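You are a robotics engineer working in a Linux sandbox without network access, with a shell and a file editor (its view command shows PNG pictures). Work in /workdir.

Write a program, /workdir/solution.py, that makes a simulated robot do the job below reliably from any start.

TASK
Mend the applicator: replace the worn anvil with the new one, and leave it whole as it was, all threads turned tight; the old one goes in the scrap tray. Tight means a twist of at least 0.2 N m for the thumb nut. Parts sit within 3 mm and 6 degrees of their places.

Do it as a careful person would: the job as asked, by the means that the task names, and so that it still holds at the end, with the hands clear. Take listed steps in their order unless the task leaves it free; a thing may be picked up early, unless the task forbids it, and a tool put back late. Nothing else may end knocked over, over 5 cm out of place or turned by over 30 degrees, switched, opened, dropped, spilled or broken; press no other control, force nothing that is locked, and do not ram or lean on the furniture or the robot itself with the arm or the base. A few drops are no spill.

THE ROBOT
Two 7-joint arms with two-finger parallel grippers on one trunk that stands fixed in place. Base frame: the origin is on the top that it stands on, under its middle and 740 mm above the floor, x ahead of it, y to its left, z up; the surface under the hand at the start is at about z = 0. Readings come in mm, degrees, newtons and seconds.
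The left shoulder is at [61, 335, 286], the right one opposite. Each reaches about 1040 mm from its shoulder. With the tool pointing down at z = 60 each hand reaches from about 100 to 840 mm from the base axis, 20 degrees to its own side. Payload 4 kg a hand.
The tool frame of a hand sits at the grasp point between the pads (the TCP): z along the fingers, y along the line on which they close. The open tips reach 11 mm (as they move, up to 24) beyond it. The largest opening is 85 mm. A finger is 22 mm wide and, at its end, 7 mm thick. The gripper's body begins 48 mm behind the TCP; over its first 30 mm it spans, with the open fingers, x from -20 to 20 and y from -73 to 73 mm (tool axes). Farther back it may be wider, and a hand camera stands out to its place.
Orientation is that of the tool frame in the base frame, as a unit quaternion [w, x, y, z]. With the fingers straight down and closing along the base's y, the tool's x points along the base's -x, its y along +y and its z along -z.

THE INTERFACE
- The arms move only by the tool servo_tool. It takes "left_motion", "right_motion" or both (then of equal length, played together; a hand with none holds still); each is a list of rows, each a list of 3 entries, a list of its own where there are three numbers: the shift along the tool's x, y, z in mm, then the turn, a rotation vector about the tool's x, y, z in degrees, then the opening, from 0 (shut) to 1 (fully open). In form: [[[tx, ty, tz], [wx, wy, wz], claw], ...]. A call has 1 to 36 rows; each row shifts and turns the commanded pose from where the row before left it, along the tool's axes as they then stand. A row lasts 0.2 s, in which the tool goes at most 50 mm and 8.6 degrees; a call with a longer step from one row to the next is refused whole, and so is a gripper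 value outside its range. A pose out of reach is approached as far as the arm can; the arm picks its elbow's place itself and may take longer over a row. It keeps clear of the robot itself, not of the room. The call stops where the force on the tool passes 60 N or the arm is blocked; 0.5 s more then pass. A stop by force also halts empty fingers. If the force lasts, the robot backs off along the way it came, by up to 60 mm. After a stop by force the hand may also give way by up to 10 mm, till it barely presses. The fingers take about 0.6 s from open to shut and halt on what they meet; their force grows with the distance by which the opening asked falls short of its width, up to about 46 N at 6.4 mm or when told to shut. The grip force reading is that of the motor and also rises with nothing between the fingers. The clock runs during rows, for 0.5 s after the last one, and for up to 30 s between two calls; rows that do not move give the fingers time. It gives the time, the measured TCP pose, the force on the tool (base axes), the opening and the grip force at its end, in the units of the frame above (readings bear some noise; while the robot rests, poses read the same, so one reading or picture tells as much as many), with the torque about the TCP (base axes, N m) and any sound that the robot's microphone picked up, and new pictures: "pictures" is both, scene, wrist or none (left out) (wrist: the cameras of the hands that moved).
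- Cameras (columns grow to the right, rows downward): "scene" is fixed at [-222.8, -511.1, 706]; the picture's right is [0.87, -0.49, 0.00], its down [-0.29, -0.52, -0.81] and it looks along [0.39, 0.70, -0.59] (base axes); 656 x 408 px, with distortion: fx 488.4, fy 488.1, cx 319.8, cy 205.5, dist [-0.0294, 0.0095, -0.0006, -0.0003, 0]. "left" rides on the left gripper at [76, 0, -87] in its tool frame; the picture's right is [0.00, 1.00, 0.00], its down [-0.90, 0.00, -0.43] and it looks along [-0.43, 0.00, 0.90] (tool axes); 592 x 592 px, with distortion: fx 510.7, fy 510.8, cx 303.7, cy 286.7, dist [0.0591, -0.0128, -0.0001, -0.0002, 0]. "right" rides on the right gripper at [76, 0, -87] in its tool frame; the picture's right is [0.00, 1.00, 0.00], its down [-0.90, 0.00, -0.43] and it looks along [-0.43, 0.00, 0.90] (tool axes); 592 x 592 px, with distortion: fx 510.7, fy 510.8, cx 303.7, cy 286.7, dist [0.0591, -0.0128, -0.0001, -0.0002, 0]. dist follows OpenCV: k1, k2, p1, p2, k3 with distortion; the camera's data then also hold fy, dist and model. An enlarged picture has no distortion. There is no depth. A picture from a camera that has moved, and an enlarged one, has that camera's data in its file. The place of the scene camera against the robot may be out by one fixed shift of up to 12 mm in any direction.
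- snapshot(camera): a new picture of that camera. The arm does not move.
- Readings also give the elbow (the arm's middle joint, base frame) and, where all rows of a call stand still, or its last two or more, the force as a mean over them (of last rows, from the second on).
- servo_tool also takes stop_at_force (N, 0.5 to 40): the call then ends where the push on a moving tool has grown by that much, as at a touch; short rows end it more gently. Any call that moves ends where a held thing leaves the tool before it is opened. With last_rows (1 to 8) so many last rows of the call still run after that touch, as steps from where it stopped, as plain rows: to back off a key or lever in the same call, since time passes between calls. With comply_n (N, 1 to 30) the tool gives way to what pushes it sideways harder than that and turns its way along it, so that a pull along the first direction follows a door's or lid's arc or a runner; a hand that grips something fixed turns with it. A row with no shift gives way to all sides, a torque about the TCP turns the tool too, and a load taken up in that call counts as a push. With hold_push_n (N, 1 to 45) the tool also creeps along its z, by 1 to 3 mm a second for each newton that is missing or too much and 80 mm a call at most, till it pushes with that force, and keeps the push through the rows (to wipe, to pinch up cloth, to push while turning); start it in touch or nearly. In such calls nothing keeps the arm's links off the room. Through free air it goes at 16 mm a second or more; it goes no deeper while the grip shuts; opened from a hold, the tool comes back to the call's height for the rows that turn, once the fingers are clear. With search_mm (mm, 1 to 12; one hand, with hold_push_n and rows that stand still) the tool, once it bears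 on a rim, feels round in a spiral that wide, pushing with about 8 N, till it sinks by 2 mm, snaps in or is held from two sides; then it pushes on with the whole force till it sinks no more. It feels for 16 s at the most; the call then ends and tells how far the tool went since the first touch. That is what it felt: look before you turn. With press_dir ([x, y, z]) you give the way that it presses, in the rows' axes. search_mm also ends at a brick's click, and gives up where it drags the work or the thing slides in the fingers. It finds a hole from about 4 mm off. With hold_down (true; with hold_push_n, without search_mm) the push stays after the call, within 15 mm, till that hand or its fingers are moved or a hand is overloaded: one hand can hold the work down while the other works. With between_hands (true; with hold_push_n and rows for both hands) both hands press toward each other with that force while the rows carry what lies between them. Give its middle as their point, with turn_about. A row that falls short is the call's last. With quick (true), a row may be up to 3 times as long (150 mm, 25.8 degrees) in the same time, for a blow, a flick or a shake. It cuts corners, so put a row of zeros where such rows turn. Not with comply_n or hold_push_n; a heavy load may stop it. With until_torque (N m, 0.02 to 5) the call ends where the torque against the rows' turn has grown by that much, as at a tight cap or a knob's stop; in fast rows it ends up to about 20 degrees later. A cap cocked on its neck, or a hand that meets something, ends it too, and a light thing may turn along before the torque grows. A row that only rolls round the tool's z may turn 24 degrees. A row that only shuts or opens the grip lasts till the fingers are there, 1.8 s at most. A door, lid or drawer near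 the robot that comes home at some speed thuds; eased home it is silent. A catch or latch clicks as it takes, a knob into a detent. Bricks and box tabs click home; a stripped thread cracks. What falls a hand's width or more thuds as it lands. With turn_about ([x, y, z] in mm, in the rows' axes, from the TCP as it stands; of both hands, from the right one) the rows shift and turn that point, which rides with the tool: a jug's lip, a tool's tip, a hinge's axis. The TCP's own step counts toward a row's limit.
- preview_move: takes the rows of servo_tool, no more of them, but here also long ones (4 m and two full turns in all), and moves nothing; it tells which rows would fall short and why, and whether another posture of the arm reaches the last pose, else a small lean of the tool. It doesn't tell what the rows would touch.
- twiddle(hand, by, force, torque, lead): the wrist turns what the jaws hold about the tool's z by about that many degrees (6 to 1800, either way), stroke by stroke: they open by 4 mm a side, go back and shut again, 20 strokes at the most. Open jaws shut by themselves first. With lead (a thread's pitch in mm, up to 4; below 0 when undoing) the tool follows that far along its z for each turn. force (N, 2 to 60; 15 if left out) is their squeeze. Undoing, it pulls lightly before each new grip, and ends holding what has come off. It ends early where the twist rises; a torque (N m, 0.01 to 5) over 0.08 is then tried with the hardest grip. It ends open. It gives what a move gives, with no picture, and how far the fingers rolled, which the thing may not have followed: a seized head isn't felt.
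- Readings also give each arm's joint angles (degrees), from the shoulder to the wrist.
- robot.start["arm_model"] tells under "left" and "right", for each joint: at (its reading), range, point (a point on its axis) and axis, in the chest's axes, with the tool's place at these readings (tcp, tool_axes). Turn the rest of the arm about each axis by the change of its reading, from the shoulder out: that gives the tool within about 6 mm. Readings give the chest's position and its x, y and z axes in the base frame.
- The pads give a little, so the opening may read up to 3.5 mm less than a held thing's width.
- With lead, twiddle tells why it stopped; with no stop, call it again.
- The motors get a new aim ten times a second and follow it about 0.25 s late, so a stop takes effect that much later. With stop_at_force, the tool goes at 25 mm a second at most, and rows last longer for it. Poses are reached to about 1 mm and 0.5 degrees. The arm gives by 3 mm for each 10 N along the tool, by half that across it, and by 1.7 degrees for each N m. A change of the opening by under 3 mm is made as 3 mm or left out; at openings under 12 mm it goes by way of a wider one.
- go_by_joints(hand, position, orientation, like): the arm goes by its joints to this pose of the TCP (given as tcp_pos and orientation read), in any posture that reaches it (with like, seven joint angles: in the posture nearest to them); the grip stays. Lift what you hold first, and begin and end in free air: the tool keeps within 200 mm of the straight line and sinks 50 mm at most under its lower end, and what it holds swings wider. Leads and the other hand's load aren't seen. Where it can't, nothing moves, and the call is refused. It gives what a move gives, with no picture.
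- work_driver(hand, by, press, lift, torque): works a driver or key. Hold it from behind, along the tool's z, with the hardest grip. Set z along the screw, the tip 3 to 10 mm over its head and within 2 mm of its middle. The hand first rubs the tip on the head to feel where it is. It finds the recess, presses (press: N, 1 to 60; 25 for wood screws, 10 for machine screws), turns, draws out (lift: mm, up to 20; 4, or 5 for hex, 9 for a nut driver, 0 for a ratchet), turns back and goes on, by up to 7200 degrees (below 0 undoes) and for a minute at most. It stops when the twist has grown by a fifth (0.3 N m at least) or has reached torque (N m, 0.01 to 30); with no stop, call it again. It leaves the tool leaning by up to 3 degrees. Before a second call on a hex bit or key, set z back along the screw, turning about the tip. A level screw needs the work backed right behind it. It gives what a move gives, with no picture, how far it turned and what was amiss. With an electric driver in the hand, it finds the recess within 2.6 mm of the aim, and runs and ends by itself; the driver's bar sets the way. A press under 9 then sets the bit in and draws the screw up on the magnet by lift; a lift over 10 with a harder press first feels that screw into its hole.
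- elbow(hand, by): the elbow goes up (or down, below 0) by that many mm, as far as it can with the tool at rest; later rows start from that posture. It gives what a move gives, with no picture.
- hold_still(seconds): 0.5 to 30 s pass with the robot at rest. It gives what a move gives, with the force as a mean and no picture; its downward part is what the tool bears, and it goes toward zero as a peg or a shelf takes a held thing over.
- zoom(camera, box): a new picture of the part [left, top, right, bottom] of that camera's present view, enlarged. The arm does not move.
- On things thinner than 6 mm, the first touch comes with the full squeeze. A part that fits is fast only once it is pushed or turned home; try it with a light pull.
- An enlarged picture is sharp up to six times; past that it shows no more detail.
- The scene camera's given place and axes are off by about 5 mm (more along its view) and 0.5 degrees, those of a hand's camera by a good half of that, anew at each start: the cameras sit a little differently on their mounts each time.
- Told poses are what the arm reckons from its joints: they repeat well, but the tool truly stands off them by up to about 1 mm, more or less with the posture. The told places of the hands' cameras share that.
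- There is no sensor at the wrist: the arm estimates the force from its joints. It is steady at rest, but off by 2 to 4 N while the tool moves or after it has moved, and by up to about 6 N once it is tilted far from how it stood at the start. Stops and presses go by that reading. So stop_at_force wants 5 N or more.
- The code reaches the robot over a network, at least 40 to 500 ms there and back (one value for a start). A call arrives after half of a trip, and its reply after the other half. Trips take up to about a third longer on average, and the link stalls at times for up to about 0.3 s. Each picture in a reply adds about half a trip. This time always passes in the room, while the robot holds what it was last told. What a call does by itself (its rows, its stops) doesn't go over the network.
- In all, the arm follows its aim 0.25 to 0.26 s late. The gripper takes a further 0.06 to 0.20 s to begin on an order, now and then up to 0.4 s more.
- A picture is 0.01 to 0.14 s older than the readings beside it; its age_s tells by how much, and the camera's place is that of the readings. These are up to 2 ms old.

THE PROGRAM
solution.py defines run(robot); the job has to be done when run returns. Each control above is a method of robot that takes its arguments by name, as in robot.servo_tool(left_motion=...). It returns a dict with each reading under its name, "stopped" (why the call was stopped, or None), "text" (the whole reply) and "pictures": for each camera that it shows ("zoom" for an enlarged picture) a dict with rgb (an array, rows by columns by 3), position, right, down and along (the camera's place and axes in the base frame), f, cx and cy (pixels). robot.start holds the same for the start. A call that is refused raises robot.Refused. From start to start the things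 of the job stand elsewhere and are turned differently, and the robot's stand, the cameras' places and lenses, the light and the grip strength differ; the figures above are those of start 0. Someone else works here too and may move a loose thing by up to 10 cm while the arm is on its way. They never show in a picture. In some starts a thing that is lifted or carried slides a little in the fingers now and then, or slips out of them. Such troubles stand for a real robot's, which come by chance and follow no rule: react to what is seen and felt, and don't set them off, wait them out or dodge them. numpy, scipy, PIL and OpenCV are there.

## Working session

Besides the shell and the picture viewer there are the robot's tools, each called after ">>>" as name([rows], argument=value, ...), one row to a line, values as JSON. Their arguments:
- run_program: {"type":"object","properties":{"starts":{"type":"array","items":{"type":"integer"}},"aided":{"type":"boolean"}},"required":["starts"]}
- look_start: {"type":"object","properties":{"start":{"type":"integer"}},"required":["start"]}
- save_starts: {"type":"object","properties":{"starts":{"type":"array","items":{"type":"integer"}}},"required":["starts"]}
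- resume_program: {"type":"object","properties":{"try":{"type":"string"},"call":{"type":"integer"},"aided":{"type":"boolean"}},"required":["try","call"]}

Start 0 reads:
time: 0.0
left_tcp_pos: [423.9, 484.5, 318.1]
left_orientation: [0.0, 0.001, 1.0, 0.001]
left_wrist_force: [0.0, 0.0, 0.0]
left_wrist_torque: [0.0, 0.0, 0.0]
left_gripper_width: 85.2
left_finger_force: 0.0
left_joint angles: [8.2, 13.5, 40.3, 91.7, -8.9, 78.0, -146.8]
left_elbow: [163.2, 321.9, 693.9]
right_tcp_pos: [372.8, 50.7, 350.1]
right_orientation: [0.0, 0.0, 1.0, 0.0]
right_wrist_force: [0.0, 0.2, 0.1]
right_wrist_torque: [-0.02, 0.0, 0.0]
right_gripper_width: 85.2
right_finger_force: 0.1
right_joint angles: [52.0, 25.0, 2.7, 66.3, -1.2, 88.7, 130.4]
right_elbow: [174.1, -193.1, 667.0]
chest position: [0.1, -0.0, 285.8]
chest axes: [[1.0, -0.0004, 0.0], [0.0004, 1.0, 0.0], [0.0, 0.0, 1.0]]
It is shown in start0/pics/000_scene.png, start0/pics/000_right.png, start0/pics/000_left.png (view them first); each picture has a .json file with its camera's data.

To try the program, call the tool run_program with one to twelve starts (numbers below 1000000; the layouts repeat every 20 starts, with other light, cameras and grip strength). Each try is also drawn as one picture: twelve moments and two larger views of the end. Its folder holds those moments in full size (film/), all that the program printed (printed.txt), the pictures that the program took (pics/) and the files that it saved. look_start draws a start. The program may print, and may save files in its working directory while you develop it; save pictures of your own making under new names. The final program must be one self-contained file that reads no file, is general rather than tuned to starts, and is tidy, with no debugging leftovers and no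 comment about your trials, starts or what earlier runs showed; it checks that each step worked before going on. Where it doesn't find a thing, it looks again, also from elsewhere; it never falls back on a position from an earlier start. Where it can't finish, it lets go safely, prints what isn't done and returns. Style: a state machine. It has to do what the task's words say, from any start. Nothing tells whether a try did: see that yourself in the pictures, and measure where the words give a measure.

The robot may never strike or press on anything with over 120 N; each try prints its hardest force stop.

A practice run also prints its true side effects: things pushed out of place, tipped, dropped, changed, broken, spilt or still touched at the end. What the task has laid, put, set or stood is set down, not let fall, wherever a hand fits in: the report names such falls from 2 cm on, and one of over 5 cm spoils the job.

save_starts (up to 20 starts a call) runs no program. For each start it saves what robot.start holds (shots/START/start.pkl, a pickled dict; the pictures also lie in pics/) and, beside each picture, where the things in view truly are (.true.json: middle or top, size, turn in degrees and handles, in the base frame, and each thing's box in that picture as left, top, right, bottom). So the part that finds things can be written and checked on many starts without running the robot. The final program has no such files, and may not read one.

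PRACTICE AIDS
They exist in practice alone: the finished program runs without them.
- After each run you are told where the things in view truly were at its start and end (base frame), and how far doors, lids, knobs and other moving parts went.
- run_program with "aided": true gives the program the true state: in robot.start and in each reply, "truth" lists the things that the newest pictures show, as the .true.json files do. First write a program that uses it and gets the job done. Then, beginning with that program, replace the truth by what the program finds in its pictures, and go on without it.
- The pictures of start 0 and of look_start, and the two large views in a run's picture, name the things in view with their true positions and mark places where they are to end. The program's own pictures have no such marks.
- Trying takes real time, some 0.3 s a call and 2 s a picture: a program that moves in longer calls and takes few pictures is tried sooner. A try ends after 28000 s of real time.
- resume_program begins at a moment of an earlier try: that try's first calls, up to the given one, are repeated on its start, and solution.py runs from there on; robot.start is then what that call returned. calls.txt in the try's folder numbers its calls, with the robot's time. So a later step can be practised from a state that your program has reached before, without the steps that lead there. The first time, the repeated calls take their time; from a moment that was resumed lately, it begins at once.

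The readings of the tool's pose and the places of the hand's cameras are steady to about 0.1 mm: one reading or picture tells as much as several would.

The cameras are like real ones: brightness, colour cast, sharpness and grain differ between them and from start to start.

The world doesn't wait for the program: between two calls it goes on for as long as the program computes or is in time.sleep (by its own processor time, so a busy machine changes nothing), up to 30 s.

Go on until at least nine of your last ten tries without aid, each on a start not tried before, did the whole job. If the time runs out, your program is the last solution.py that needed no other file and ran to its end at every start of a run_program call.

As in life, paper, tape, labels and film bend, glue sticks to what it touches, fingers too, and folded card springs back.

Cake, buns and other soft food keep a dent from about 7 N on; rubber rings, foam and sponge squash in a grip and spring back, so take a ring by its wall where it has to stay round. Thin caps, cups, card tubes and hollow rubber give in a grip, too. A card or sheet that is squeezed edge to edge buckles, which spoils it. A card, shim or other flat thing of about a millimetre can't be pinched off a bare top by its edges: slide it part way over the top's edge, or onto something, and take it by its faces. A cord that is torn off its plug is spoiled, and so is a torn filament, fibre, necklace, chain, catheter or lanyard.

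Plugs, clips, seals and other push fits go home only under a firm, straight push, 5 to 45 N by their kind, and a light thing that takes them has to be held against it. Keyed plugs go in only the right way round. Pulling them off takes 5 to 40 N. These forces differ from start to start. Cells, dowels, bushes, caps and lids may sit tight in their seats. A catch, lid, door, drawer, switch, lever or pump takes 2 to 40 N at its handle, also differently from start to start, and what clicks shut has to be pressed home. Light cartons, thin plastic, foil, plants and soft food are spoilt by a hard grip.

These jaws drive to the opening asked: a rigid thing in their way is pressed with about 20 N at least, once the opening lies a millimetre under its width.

```bash
cd /workdir && ls -laR . | head -50 && for f in start0/pics/*.json; do echo $f; cat $f; echo; done; nproc; free -g; python3 -V
```

```text
.:
total 16
drwxr-xr-x  4 agent agent 4096 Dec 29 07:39 .
drwxr-xr-x 22 root  root  4096 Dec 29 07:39 ..
drwxr-xr-x  2 agent agent 4096 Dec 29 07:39 pics
drwxr-xr-x  3 agent agent 4096 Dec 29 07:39 start0

./pics:
total 8
drwxr-xr-x 2 agent agent 4096 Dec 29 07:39 .
drwxr-xr-x 4 agent agent 4096 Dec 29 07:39 ..

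./start0:
total 12
drwxr-xr-x 3 agent agent 4096 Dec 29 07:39 .
drwxr-xr-x 4 agent agent 4096 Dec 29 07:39 ..
drwxr-xr-x 2 agent agent 4096 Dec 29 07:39 pics

./start0/pics:
total 1208
drwxr-xr-x 2 agent agent   4096 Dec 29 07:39 .
drwxr-xr-x 3 agent agent   4096 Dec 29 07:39 ..
-rw-r--r-- 1 agent agent    271 Jan  1  1970 000_left.json
-rw-r--r-- 1 agent agent 465221 Jan  1  1970 000_left.png
-rw-r--r-- 1 agent agent    267 Jan  1  1970 000_right.json
-rw-r--r-- 1 agent agent 356087 Jan  1  1970 000_right.png
-rw-r--r-- 1 agent agent    277 Jan  1  1970 000_scene.json
-rw-r--r-- 1 agent agent 389126 Jan  1  1970 000_scene.png
start0/pics/000_left.json
{"position": [346.8, 485.6, 404.8], "right": [0.0018, 1.0, 0.001], "down": [0.9021, -0.0021, 0.4316], "along": [0.4316, 0.0001, -0.9021], "f": 510.7, "cx": 303.7, "cy": 286.7, "fy": 510.8, "dist": [0.0591, -0.0128, -0.0001, -0.0002, 0], "model": "radial", "age_s": 0.101}
start0/pics/000_right.json
{"position": [296.6, 50.1, 436.2], "right": [0.001, 1.0, 0.0006], "down": [0.9022, -0.0012, 0.4314], "along": [0.4314, 0.0, -0.9022], "f": 510.7, "cx": 303.7, "cy": 286.7, "fy": 510.8, "dist": [0.0591, -0.0128, -0.0001, -0.0002, 0], "model": "radial", "age_s": 0.098}
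start0/pics/000_scene.json
{"position": [-222.8, -511.1, 706.0], "right": [0.8725, -0.4887, 0.0], "down": [-0.2898, -0.5173, -0.8052], "along": [0.3935, 0.7025, -0.5929], "f": 488.4, "cx": 319.8, "cy": 205.5, "fy": 488.1, "dist": [-0.0294, 0.0095, -0.0006, -0.0003, 0], "model": "radial", "age_s": 0.108}
2
               total        used        free      shared  buff/cache   available
Mem:               3           0           3           0           0           3
Swap:              0           0           0
Python 3.13.15
```

View /workdir/start0/pics/000_scene.png

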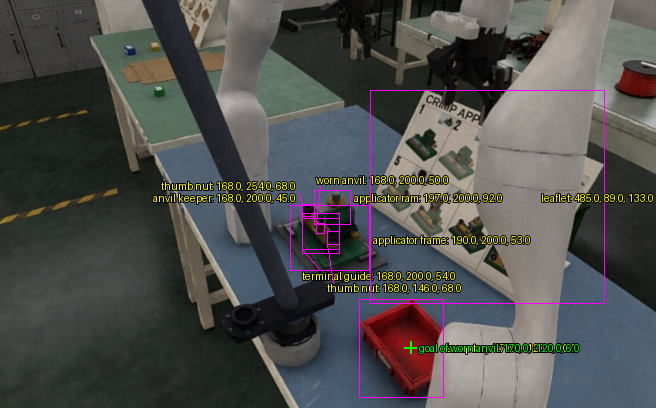

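View /workdir/start0/pics/000_right.png

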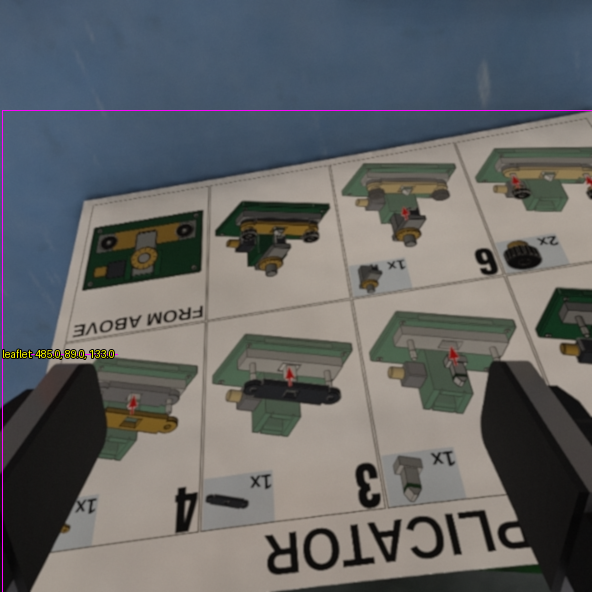

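View /workdir/start0/pics/000_left.png

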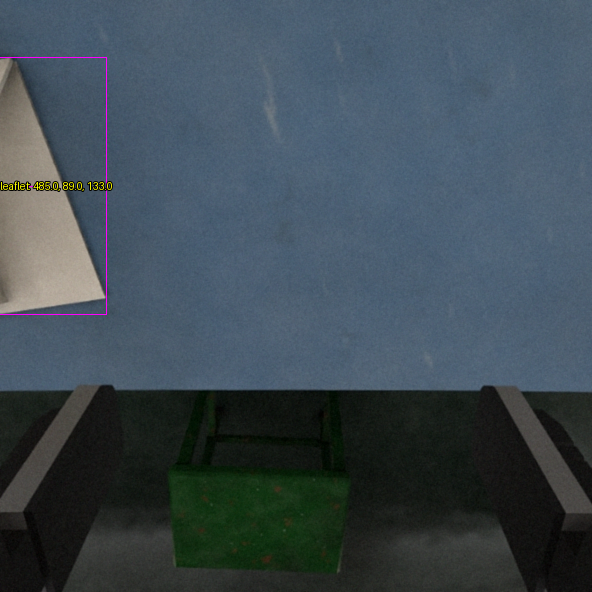

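>>> save_starts(starts=[0,1,2,3,4,5,6,7,8,9,10,11,12,13,14,15,16,17,18,19])

```text
shots/0: start.pkl, pics/000_scene.true.json, pics/000_right.true.json, pics/000_left.true.json
shots/1: start.pkl, pics/000_scene.true.json, pics/000_right.true.json, pics/000_left.true.json
shots/2: start.pkl, pics/000_scene.true.json, pics/000_right.true.json, pics/000_left.true.json
shots/3: start.pkl, pics/000_scene.true.json, pics/000_right.true.json, pics/000_left.true.json
shots/4: start.pkl, pics/000_scene.true.json, pics/000_right.true.json, pics/000_left.true.json
shots/5: start.pkl, pics/000_scene.true.json, pics/000_right.true.json, pics/000_left.true.json
shots/6: start.pkl, pics/000_scene.true.json, pics/000_right.true.json, pics/000_left.true.json
shots/7: start.pkl, pics/000_scene.true.json, pics/000_right.true.json, pics/000_left.true.json
shots/8: start.pkl, pics/000_scene.true.json, pics/000_right.true.json, pics/000_left.true.json
shots/9: start.pkl, pics/000_scene.true.json, pics/000_right.true.json, pics/000_left.true.json
shots/10: start.pkl, pics/000_scene.true.json, pics/000_right.true.json, pics/000_left.true.json
shots/11: start.pkl, pics/000_scene.true.json, pics/000_right.true.json, pics/000_left.true.json
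shots/12: start.pkl, pics/000_scene.true.json, pics/000_right.true.json, pics/000_left.true.json
shots/13: start.pkl, pics/000_scene.true.json, pics/000_right.true.json, pics/000_left.true.json
shots/14: start.pkl, pics/000_scene.true.json, pics/000_right.true.json, pics/000_left.true.json
shots/15: start.pkl, pics/000_scene.true.json, pics/000_right.true.json, pics/000_left.true.json
shots/16: start.pkl, pics/000_scene.true.json, pics/000_right.true.json, pics/000_left.true.json
shots/17: start.pkl, pics/000_scene.true.json, pics/000_right.true.json, pics/000_left.true.json
shots/18: start.pkl, pics/000_scene.true.json, pics/000_right.true.json, pics/000_left.true.json
shots/19: start.pkl, pics/000_scene.true.json, pics/000_right.true.json, pics/000_left.true.json
```

```bash
cd /workdir && ls -R shots/0 && for f in shots/0/pics/*.true.json; do echo $f; cat $f; echo; done; python3 -c "
import pickle
d=pickle.load(open('shots/0/start.pkl','rb'))
for k,v in d.items():
    if k=='pictures':
        for c,p in v.items(): print(c,{a:(b if a!='rgb' else b.shape) for a,b in p.items()})
    else: print(k,repr(v))
"
```

```text
shots/0:
pics
start.pkl

shots/0/pics:
000_left.json
000_left.png
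000_left.true.json
000_right.json
000_right.png
000_right.true.json
000_scene.json
000_scene.png
000_scene.true.json
shots/0/pics/000_left.true.json
{"time_s": 0.0, "things": [{"name": "anvil keeper", "centre": [168.0, 200.0, 45.0], "size": [135.0, 32.0, 10.0], "yaw": -90.0, "tilt": 0, "foot_top_z": [40.0, 50.0]}, {"name": "terminal guide", "centre": [168.0, 200.0, 54.0], "size": [135.0, 32.0, 8.0], "yaw": -90.0, "tilt": 0, "foot_top_z": [50.0, 58.0]}, {"name": "applicator ram", "centre": [197.0, 200.0, 92.0], "size": [38.0, 74.0, 92.0], "yaw": -90.0, "tilt": 0, "foot_top_z": [46.0, 138.0]}, {"name": "thumb nut", "centre": [168.0, 254.0, 68.0], "size": [26.0, 26.0, 21.0], "yaw": -90.0, "tilt": 0, "foot_top_z": [58.0, 79.0]}, {"name": "thumb nut", "centre": [168.0, 146.0, 68.0], "size": [26.0, 26.0, 21.0], "yaw": -90.0, "tilt": 0, "foot_top_z": [58.0, 79.0]}, {"name": "worn anvil", "centre": [168.0, 200.0, 50.0], "size": [24.0, 16.0, 43.0], "yaw": -90.0, "tilt": 0, "foot_top_z": [28.0, 71.0]}, {"name": "scrap tray", "top": [170.0, -120.0, 6.0], "size": [122.0, 92.0], "yaw": -90.0}, {"name": "leaflet", "centre": [485.0, 89.0, 133.0], "size": [420.0, 193.0, 265.0], "yaw": -81.0, "tilt": 0, "foot_top_z": [0.0, 265.0], "box": [-7, 57, 106, 314]}, {"name": "applicator frame", "centre": [190.0, 200.0, 53.0], "size": [160.0, 110.0, 90.0], "yaw": -90.0, "tilt": 0, "foot_top_z": [8.0, 98.0]}, {"name": "scrap tray", "centre": [170.0, -120.0, 20.0], "size": [150.0, 120.0, 40.0], "yaw": -90.0, "tilt": 0, "foot_top_z": [0.0, 40.0]}]}
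shots/0/pics/000_right.true.json
{"time_s": 0.0, "things": [{"name": "anvil keeper", "centre": [168.0, 200.0, 45.0], "size": [135.0, 32.0, 10.0], "yaw": -90.0, "tilt": 0, "foot_top_z": [40.0, 50.0]}, {"name": "terminal guide", "centre": [168.0, 200.0, 54.0], "size": [135.0, 32.0, 8.0], "yaw": -90.0, "tilt": 0, "foot_top_z": [50.0, 58.0]}, {"name": "applicator ram", "centre": [197.0, 200.0, 92.0], "size": [38.0, 74.0, 92.0], "yaw": -90.0, "tilt": 0, "foot_top_z": [46.0, 138.0]}, {"name": "thumb nut", "centre": [168.0, 254.0, 68.0], "size": [26.0, 26.0, 21.0], "yaw": -90.0, "tilt": 0, "foot_top_z": [58.0, 79.0]}, {"name": "thumb nut", "centre": [168.0, 146.0, 68.0], "size": [26.0, 26.0, 21.0], "yaw": -90.0, "tilt": 0, "foot_top_z": [58.0, 79.0]}, {"name": "worn anvil", "centre": [168.0, 200.0, 50.0], "size": [24.0, 16.0, 43.0], "yaw": -90.0, "tilt": 0, "foot_top_z": [28.0, 71.0]}, {"name": "scrap tray", "top": [170.0, -120.0, 6.0], "size": [122.0, 92.0], "yaw": -90.0}, {"name": "leaflet", "centre": [485.0, 89.0, 133.0], "size": [420.0, 193.0, 265.0], "yaw": -81.0, "tilt": 0, "foot_top_z": [0.0, 265.0], "box": [2, 110, 617, 600]}, {"name": "applicator frame", "centre": [190.0, 200.0, 53.0], "size": [160.0, 110.0, 90.0], "yaw": -90.0, "tilt": 0, "foot_top_z": [8.0, 98.0]}, {"name": "scrap tray", "centre": [170.0, -120.0, 20.0], "size": [150.0, 120.0, 40.0], "yaw": -90.0, "tilt": 0, "foot_top_z": [0.0, 40.0]}]}
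shots/0/pics/000_scene.true.json
{"time_s": 0.0, "things": [{"name": "anvil keeper", "centre": [168.0, 200.0, 45.0], "size": [135.0, 32.0, 10.0], "yaw": -90.0, "tilt": 0, "foot_top_z": [40.0, 50.0], "box": [302, 218, 339, 253]}, {"name": "terminal guide", "centre": [168.0, 200.0, 54.0], "size": [135.0, 32.0, 8.0], "yaw": -90.0, "tilt": 0, "foot_top_z": [50.0, 58.0], "box": [302, 213, 339, 249]}, {"name": "applicator ram", "centre": [197.0, 200.0, 92.0], "size": [38.0, 74.0, 92.0], "yaw": -90.0, "tilt": 0, "foot_top_z": [46.0, 138.0], "box": [314, 190, 350, 224]}, {"name": "thumb nut", "centre": [168.0, 254.0, 68.0], "size": [26.0, 26.0, 21.0], "yaw": -90.0, "tilt": 0, "foot_top_z": [58.0, 79.0], "box": [302, 204, 314, 216]}, {"name": "thumb nut", "centre": [168.0, 146.0, 68.0], "size": [26.0, 26.0, 21.0], "yaw": -90.0, "tilt": 0, "foot_top_z": [58.0, 79.0], "box": [327, 231, 339, 244]}, {"name": "worn anvil", "centre": [168.0, 200.0, 50.0], "size": [24.0, 16.0, 43.0], "yaw": -90.0, "tilt": 0, "foot_top_z": [28.0, 71.0], "box": [316, 223, 324, 233]}, {"name": "scrap tray", "top": [170.0, -120.0, 6.0], "size": [122.0, 92.0], "yaw": -90.0}, {"name": "leaflet", "centre": [485.0, 89.0, 133.0], "size": [420.0, 193.0, 265.0], "yaw": -81.0, "tilt": 0, "foot_top_z": [0.0, 265.0], "box": [370, 90, 604, 303]}, {"name": "applicator frame", "centre": [190.0, 200.0, 53.0], "size": [160.0, 110.0, 90.0], "yaw": -90.0, "tilt": 0, "foot_top_z": [8.0, 98.0], "box": [290, 205, 369, 270]}, {"name": "scrap tray", "centre": [170.0, -120.0, 20.0], "size": [150.0, 120.0, 40.0], "yaw": -90.0, "tilt": 0, "foot_top_z": [0.0, 40.0], "box": [359, 299, 443, 397]}]}
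stopped None
text 'time: 0.0\nleft_tcp_pos: [423.9, 484.5, 318.1]\nleft_orientation: [0.0, 0.001, 1.0, 0.001]\nleft_wrist_force: [0.0, 0.0, 0.0]\nleft_wrist_torque: [0.0, 0.0, 0.0]\nleft_gripper_width: 85.2\nleft_finger_force: 0.0\nleft_joint angles: [8.2, 13.5, 40.3, 91.7, -8.9, 78.0, -146.8]\nleft_elbow: [163.2, 321.9, 693.9]\nright_tcp_pos: [372.8, 50.7, 350.1]\nright_orientation: [0.0, 0.0, 1.0, 0.0]\nright_wrist_force: [0.0, 0.2, 0.1]\nright_wrist_torque: [-0.02, 0.0, 0.0]\nright_gripper_width: 85.2\nright_finger_force: 0.1\nright_joint angles: [52.0, 25.0, 2.7, 66.3, -1.2, 88.7, 130.4]\nright_elbow: [174.1, -193.1, 667.0]\nchest position: [0.1, -0.0, 285.8]\nchest axes: [[1.0, -0.0004, 0.0], [0.0004, 1.0, 0.0], [0.0, 0.0, 1.0]]'
time 0.0
left_tcp_pos [423.9, 484.5, 318.1]
left_orientation [0.0, 0.001, 1.0, 0.001]
left_wrist_force [0.0, 0.0, 0.0]
left_wrist_torque [0.0, 0.0, 0.0]
left_gripper_width 85.2
left_finger_force 0.0
left_joint angles [8.2, 13.5, 40.3, 91.7, -8.9, 78.0, -146.8]
left_elbow [163.2, 321.9, 693.9]
right_tcp_pos [372.8, 50.7, 350.1]
right_orientation [0.0, 0.0, 1.0, 0.0]
right_wrist_force [0.0, 0.2, 0.1]
right_wrist_torque [-0.02, 0.0, 0.0]
right_gripper_width 85.2
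right_finger_force 0.1
right_joint angles [52.0, 25.0, 2.7, 66.3, -1.2, 88.7, 130.4]
right_elbow [174.1, -193.1, 667.0]
chest position [0.1, -0.0, 285.8]
chest axes [[1.0, -0.0004, 0.0], [0.0004, 1.0, 0.0], [0.0, 0.0, 1.0]]
scene {'position': array([-222.8, -511.1,  706. ]), 'right': array([ 0.8725, -0.4887,  0.    ]), 'down': array([-0.2898, -0.5173, -0.8052]), 'along': array([ 0.3935,  0.7025, -0.5929]), 'f': 488.4, 'cx': 319.8, 'cy': 205.5, 'fy': 488.1, 'dist': array([-0.0294,  0.0095, -0.0006, -0.0003,  0.    ]), 'model': 'radial', 'age_s': 0.108, 'rgb': (408, 656, 3)}
right {'position': array([296.6,  50.1, 436.2]), 'right': array([1.e-03, 1.e+00, 6.e-04]), 'down': array([ 0.9022, -0.0012,  0.4314]), 'along': array([ 0.4314,  0.    , -0.9022]), 'f': 510.7, 'cx': 303.7, 'cy': 286.7, 'fy': 510.8, 'dist': array([ 0.0591, -0.0128, -0.0001, -0.0002,  0.    ]), 'model': 'radial', 'age_s': 0.098, 'rgb': (592, 592, 3)}
left {'position': array([346.8, 485.6, 404.8]), 'right': array([0.0018, 1.    , 0.001 ]), 'down': array([ 0.9021, -0.0021,  0.4316]), 'along': array([ 4.316e-01,  1.000e-04, -9.021e-01]), 'f': 510.7, 'cx': 303.7, 'cy': 286.7, 'fy': 510.8, 'dist': array([ 0.0591, -0.0128, -0.0001, -0.0002,  0.    ]), 'model': 'radial', 'age_s': 0.101, 'rgb': (592, 592, 3)}
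arm_model {'left': {'at': [8.24, 13.55, 40.29, 91.72, -8.87, 77.97, -146.82], 'range': [[-175.0, 175.0], [-126.0, 126.0], [-175.0, 175.0], [2.0, 145.0], [-175.0, 175.0], [-117.0, 117.0], [-175.0, 175.0]], 'point': [[60.0, 330.0, -128.3], [60.8, 335.3, 0.0], [110.5, 334.6, 204.6], [162.5, 322.1, 408.1], [336.5, 428.1, 363.8], [423.4, 484.6, 341.8], [423.6, 484.6, 174.4]], 'axis': [[0.0, 0.0, -1.0], [0.1434, 0.9897, 0.0], [0.2319, -0.0336, 0.9722], [-0.5128, 0.845, 0.1515], [0.8193, 0.5344, -0.2078], [-0.5463, 0.8376, 0.0006], [0.0003, 0.0009, -1.0]], 'slides': [False, False, False, False, False, False, False], 'tcp': [423.6, 484.7, 32.3], 'tool_axes': [[-1.0, 0.0012, -0.0003], [0.0012, 1.0, 0.0009], [0.0003, 0.0009, -1.0]]}, 'right': {'at': [52.03, 24.99, 2.72, 66.34, -1.16, 88.66, 130.44], 'range': [[-175.0, 175.0], [-126.0, 126.0], [-175.0, 175.0], [2.0, 145.0], [-175.0, 175.0], [-117.0, 117.0], [-175.0, 175.0]], 'point': [[60.0, -330.0, -128.3], [64.2, -333.3, 0.0], [124.0, -267.1, 190.7], [173.8, -192.9, 381.3], [304.1, -30.2, 376.4], [372.7, 50.4, 374.0], [372.6, 50.7, 206.5]], 'axis': [[0.0, 0.0, 1.0], [-0.7884, 0.6152, 0.0], [-0.26, -0.3331, -0.9063], [-0.761, 0.6484, -0.02], [-0.6487, -0.7607, 0.0228], [-0.7609, 0.6489, 0.0002], [-0.0002, -0.0006, 1.0]], 'slides': [False, False, False, False, False, False, False], 'tcp': [372.7, 50.7, 64.5], 'tool_axes': [[-1.0, 0.0003, -0.0002], [0.0003, 1.0, 0.0006], [0.0002, 0.0006, -1.0]]}}
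```

```bash
cd /workdir && python3 -c "
import pickle, numpy as np
from PIL import Image, ImageDraw
for g in range(0,20,6):
    ims=[]
    for s in range(g,min(20,g+6)):
        d=pickle.load(open(f'shots/{s}/start.pkl','rb'))
        im=Image.fromarray(d['pictures']['scene']['rgb']); ImageDraw.Draw(im).text((5,5),str(s),fill=(255,255,0)); ims.append(im)
    W=Image.new('RGB',(656*2,408*3))
    for i,im in enumerate(ims): W.paste(im,(656*(i%2),408*(i//2)))
    W.save(f'pics/scenes{g}.png')
"; pip list 2>/dev/null
```

```text
(no output)
```

View /workdir/pics/scenes0.png

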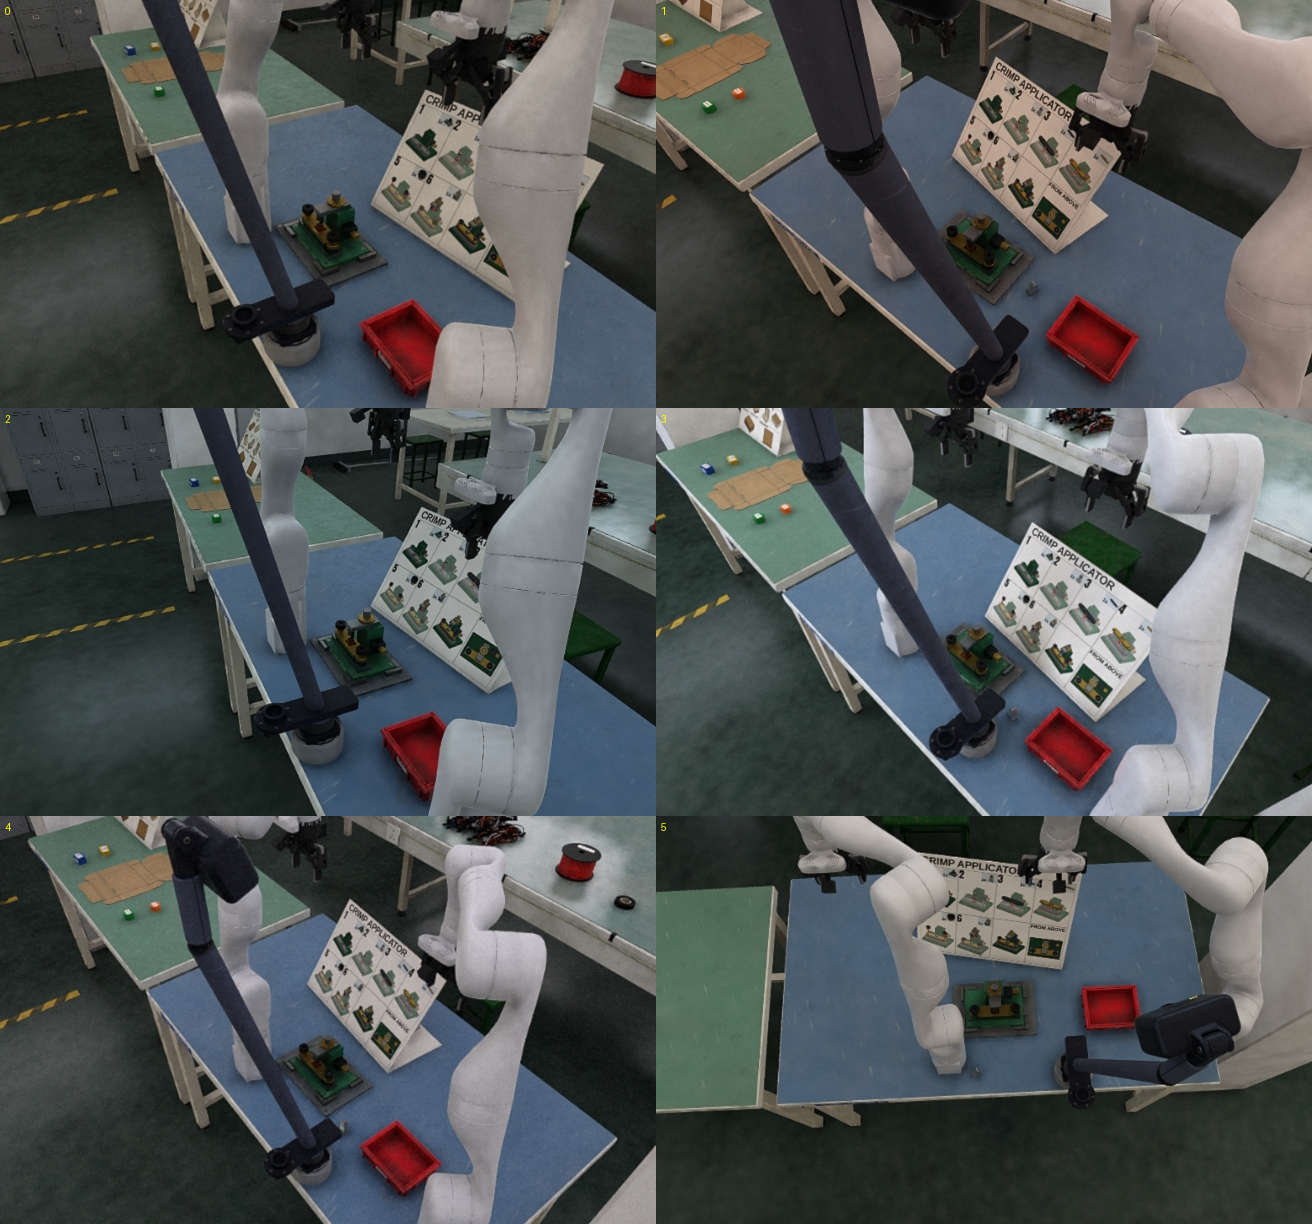

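```bash
cd /workdir && python3 -c "
import pickle, json
for s in range(20):
    d=pickle.load(open(f'shots/{s}/start.pkl','rb'))
    t=json.load(open(f'shots/{s}/pics/000_scene.true.json'))
    print('---',s,'L',d['left_tcp_pos'],'R',d['right_tcp_pos'],'cam',d['pictures']['scene']['position'], 'chest',d['chest position'])
    for x in t['things']:
        if s<3 or x['name'] in ('applicator frame','leaflet','new anvil') or (x['name']=='scrap tray' and 'centre' in x) or x['name'] not in ('anvil keeper','terminal guide','applicator ram','thumb nut','worn anvil','scrap tray'): print('   ',x['name'],x.get('centre',x.get('top')),x['size'],x['yaw'])
"
```

```text
--- 0 L [423.9, 484.5, 318.1] R [372.8, 50.7, 350.1] cam [-222.8 -511.1  706. ] chest [0.1, -0.0, 285.8]
    anvil keeper [168.0, 200.0, 45.0] [135.0, 32.0, 10.0] -90.0
    terminal guide [168.0, 200.0, 54.0] [135.0, 32.0, 8.0] -90.0
    applicator ram [197.0, 200.0, 92.0] [38.0, 74.0, 92.0] -90.0
    thumb nut [168.0, 254.0, 68.0] [26.0, 26.0, 21.0] -90.0
    thumb nut [168.0, 146.0, 68.0] [26.0, 26.0, 21.0] -90.0
    worn anvil [168.0, 200.0, 50.0] [24.0, 16.0, 43.0] -90.0
    scrap tray [170.0, -120.0, 6.0] [122.0, 92.0] -90.0
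    leaflet [485.0, 89.0, 133.0] [420.0, 193.0, 265.0] -81.0
    applicator frame [190.0, 200.0, 53.0] [160.0, 110.0, 90.0] -90.0
    scrap tray [170.0, -120.0, 20.0] [150.0, 120.0, 40.0] -90.0
--- 1 L [395.0, 505.5, 341.6] R [373.9, 40.0, 293.1] cam [-257.4 -167.1  890. ] chest [0.1, 0.2, 285.9]
    new anvil [193.0, 40.0, 22.0] [24.0, 16.0, 43.0] -22.0
    anvil keeper [168.0, 200.0, 45.0] [135.0, 32.0, 10.0] -90.0
    terminal guide [168.0, 200.0, 54.0] [135.0, 32.0, 8.0] -90.0
    applicator ram [197.0, 200.0, 92.0] [38.0, 74.0, 92.0] -90.0
    thumb nut [168.0, 254.0, 68.0] [26.0, 26.0, 21.0] -90.0
    thumb nut [168.0, 146.0, 68.0] [26.0, 26.0, 21.0] -90.0
    worn anvil [168.0, 200.0, 50.0] [24.0, 16.0, 43.0] -90.0
    scrap tray [170.0, -120.0, 6.0] [122.0, 92.0] -90.0
    leaflet [449.0, 239.0, 133.0] [420.0, 193.0, 265.0] -103.0
    applicator frame [190.0, 200.0, 53.0] [160.0, 110.0, 90.0] -90.0
    scrap tray [170.0, -120.0, 20.0] [150.0, 120.0, 40.0] -90.0
--- 2 L [377.9, 460.6, 399.6] R [373.2, 46.4, 293.8] cam [-221.1 -558.8  694.3] chest [-0.0, -0.1, 285.7]
    anvil keeper [168.0, 200.0, 45.0] [135.0, 32.0, 10.0] -90.0
    terminal guide [168.0, 200.0, 54.0] [135.0, 32.0, 8.0] -90.0
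    applicator ram [197.0, 200.0, 92.0] [38.0, 74.0, 92.0] -90.0
    thumb nut [168.0, 254.0, 68.0] [26.0, 26.0, 21.0] -90.0
    thumb nut [168.0, 146.0, 68.0] [26.0, 26.0, 21.0] -90.0
    worn anvil [168.0, 200.0, 50.0] [24.0, 16.0, 43.0] -90.0
    scrap tray [170.0, -120.0, 6.0] [122.0, 92.0] -90.0
    leaflet [457.0, 202.0, 133.0] [420.0, 193.0, 265.0] -81.0
    applicator frame [190.0, 200.0, 53.0] [160.0, 110.0, 90.0] -90.0
    scrap tray [170.0, -120.0, 20.0] [150.0, 120.0, 40.0] -90.0
--- 3 L [419.3, 497.8, 344.9] R [457.6, 44.9, 362.5] cam [-282.8 -279.   877. ] chest [-0.0, -0.1, 285.7]
    new anvil [98.0, -27.0, 22.0] [24.0, 16.0, 43.0] -104.0
    leaflet [348.0, 21.0, 133.0] [420.0, 193.0, 265.0] -97.0
--- 4 L [369.4, 506.8, 410.2] R [376.7, 2.1, 341.4] cam [-357.1 -517.6 1142.7] chest [-0.1, -0.3, 285.9]
    new anvil [122.0, 26.0, 22.0] [24.0, 16.0, 43.0] -82.0
    leaflet [445.0, 296.0, 133.0] [420.0, 193.0, 265.0] -95.0
    scrap tray [170.0, -120.0, 20.0] [150.0, 120.0, 40.0] -90.0
    applicator frame [190.0, 200.0, 53.0] [160.0, 110.0, 90.0] -90.0
--- 5 L [395.0, 541.0, 370.8] R [370.1, 69.4, 368.1] cam [-290.7  254.3 1431.8] chest [0.1, -0.1, 285.8]
    new anvil [12.0, 255.0, 22.0] [24.0, 16.0, 43.0] -69.0
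    leaflet [436.0, 186.0, 133.0] [420.0, 193.0, 265.0] -101.0
    applicator frame [190.0, 200.0, 53.0] [160.0, 110.0, 90.0] -90.0
    scrap tray [170.0, -120.0, 20.0] [150.0, 120.0, 40.0] -90.0
--- 6 L [397.5, 418.3, 363.0] R [460.0, 18.7, 358.4] cam [-220.6 -316.2  860.7] chest [-0.1, -0.1, 285.8]
    new anvil [107.0, 6.0, 22.0] [24.0, 16.0, 43.0] 17.0
    leaflet [444.0, 212.0, 133.0] [420.0, 193.0, 265.0] -99.0
--- 7 L [381.2, 488.1, 393.2] R [376.0, 11.7, 293.6] cam [-145.8 -467.4  866.8] chest [0.1, 0.1, 285.7]
    new anvil [114.0, -35.0, 22.0] [24.0, 16.0, 43.0] -109.0
    leaflet [332.0, 264.0, 133.0] [420.0, 193.0, 265.0] -76.0
    applicator frame [90.0, 150.0, 53.0] [160.0, 110.0, 90.0] -90.0
--- 8 L [385.7, 440.4, 367.1] R [460.3, -0.0, 378.5] cam [-212.3 -270.   866.2] chest [0.2, -0.1, 285.9]
    new anvil [88.0, 181.0, 22.0] [24.0, 16.0, 43.0] -76.0
    leaflet [413.0, 109.0, 133.0] [420.0, 193.0, 265.0] -94.0
--- 9 L [395.0, 421.8, 413.6] R [375.3, 26.9, 340.2] cam [-534.  -715.2  861.6] chest [-0.1, -0.1, 285.7]
    new anvil [62.0, 157.0, 22.0] [24.0, 16.0, 43.0] -43.0
    leaflet [494.0, 332.0, 133.0] [420.0, 193.0, 265.0] -98.0
    applicator frame [190.0, 200.0, 53.0] [160.0, 110.0, 90.0] -90.0
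    scrap tray [170.0, -120.0, 20.0] [150.0, 120.0, 40.0] -90.0
--- 10 L [385.9, 431.2, 337.5] R [374.3, 36.1, 342.3] cam [-425.1 -441.3 1218.7] chest [0.0, -0.0, 285.7]
    new anvil [10.0, 93.0, 22.0] [24.0, 16.0, 43.0] -41.0
    leaflet [341.0, 279.0, 133.0] [420.0, 193.0, 265.0] -93.0
    applicator frame [140.0, 150.0, 53.0] [160.0, 110.0, 90.0] -90.0
--- 11 L [380.1, 531.1, 376.7] R [373.6, 41.6, 293.0] cam [-303.  -235.6  950.3] chest [-0.1, -0.1, 285.8]
    new anvil [73.0, 79.0, 22.0] [24.0, 16.0, 43.0] -69.0
    leaflet [393.0, 187.0, 133.0] [420.0, 193.0, 265.0] -93.0
    applicator frame [190.0, 150.0, 53.0] [160.0, 110.0, 90.0] -90.0
    scrap tray [170.0, -170.0, 20.0] [150.0, 120.0, 40.0] -90.0
--- 12 L [394.1, 546.0, 324.4] R [375.1, 8.5, 388.5] cam [-99.  12. 786.] chest [0.0, -0.2, 285.6]
    new anvil [234.0, 23.0, 22.0] [24.0, 16.0, 43.0] -69.0
    leaflet [478.0, 141.0, 133.0] [420.0, 193.0, 265.0] -78.0
    scrap tray [170.0, -120.0, 20.0] [150.0, 120.0, 40.0] -90.0
    applicator frame [190.0, 200.0, 53.0] [160.0, 110.0, 90.0] -90.0
--- 13 L [368.7, 507.2, 350.0] R [374.4, 39.7, 316.8] cam [-329.9 -443.7  783.2] chest [0.0, 0.0, 285.9]
    new anvil [38.0, 177.0, 22.0] [24.0, 16.0, 43.0] 73.0
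    leaflet [390.0, 65.0, 133.0] [420.0, 193.0, 265.0] -104.0
    applicator frame [140.0, 150.0, 53.0] [160.0, 110.0, 90.0] -90.0
    scrap tray [120.0, -170.0, 20.0] [150.0, 120.0, 40.0] -90.0
--- 14 L [416.7, 543.5, 381.6] R [459.4, 5.8, 361.5] cam [-181.3 -371.4  880.9] chest [-0.1, -0.2, 285.8]
    new anvil [40.0, 240.0, 22.0] [24.0, 16.0, 43.0] -27.0
    leaflet [432.0, 70.0, 133.0] [420.0, 193.0, 265.0] -77.0
--- 15 L [409.0, 560.1, 373.1] R [451.7, 83.2, 321.7] cam [ -97.1 -342.6  969.2] chest [0.2, 0.2, 285.8]
    new anvil [49.0, 161.0, 22.0] [24.0, 16.0, 43.0] -81.0
    leaflet [427.0, 152.0, 133.0] [420.0, 193.0, 265.0] -89.0
    applicator frame [190.0, 150.0, 53.0] [160.0, 110.0, 90.0] -90.0
--- 16 L [449.2, 451.7, 346.5] R [375.7, 21.2, 321.4] cam [-447.   629.7 1158.3] chest [-0.1, -0.1, 285.8]
    new anvil [128.0, -3.0, 22.0] [24.0, 16.0, 43.0] 9.0
    leaflet [452.0, 204.0, 133.0] [420.0, 193.0, 265.0] -83.0
    applicator frame [190.0, 150.0, 53.0] [160.0, 110.0, 90.0] -90.0
    scrap tray [170.0, -170.0, 20.0] [150.0, 120.0, 40.0] -90.0
--- 17 L [423.9, 461.8, 348.3] R [376.2, 19.4, 293.2] cam [-451.1  727.5 1125.5] chest [0.1, 0.1, 285.9]
    new anvil [98.0, 9.0, 22.0] [24.0, 16.0, 43.0] 136.0
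    leaflet [336.0, 191.0, 133.0] [420.0, 193.0, 265.0] -85.0
    applicator frame [140.0, 150.0, 53.0] [160.0, 110.0, 90.0] -90.0
    scrap tray [120.0, -170.0, 20.0] [150.0, 120.0, 40.0] -90.0
--- 18 L [377.7, 501.0, 352.1] R [375.3, 25.3, 351.1] cam [-175.1 -368.5  859.4] chest [-0.1, 0.1, 285.8]
    new anvil [90.0, 79.0, 22.0] [24.0, 16.0, 43.0] -12.0
    leaflet [380.0, 329.0, 133.0] [420.0, 193.0, 265.0] -85.0
    applicator frame [190.0, 200.0, 53.0] [160.0, 110.0, 90.0] -90.0
    scrap tray [170.0, -120.0, 20.0] [150.0, 120.0, 40.0] -90.0
--- 19 L [402.7, 461.4, 377.6] R [376.2, 29.8, 354.1] cam [-236.5 -330.2  896.4] chest [-0.0, -0.0, 285.8]
    new anvil [52.0, 112.0, 22.0] [24.0, 16.0, 43.0] -76.0
    leaflet [384.0, 86.0, 133.0] [420.0, 193.0, 265.0] -94.0
    applicator frame [190.0, 200.0, 53.0] [160.0, 110.0, 90.0] -90.0
    scrap tray [170.0, -120.0, 20.0] [150.0, 120.0, 40.0] -90.0
```

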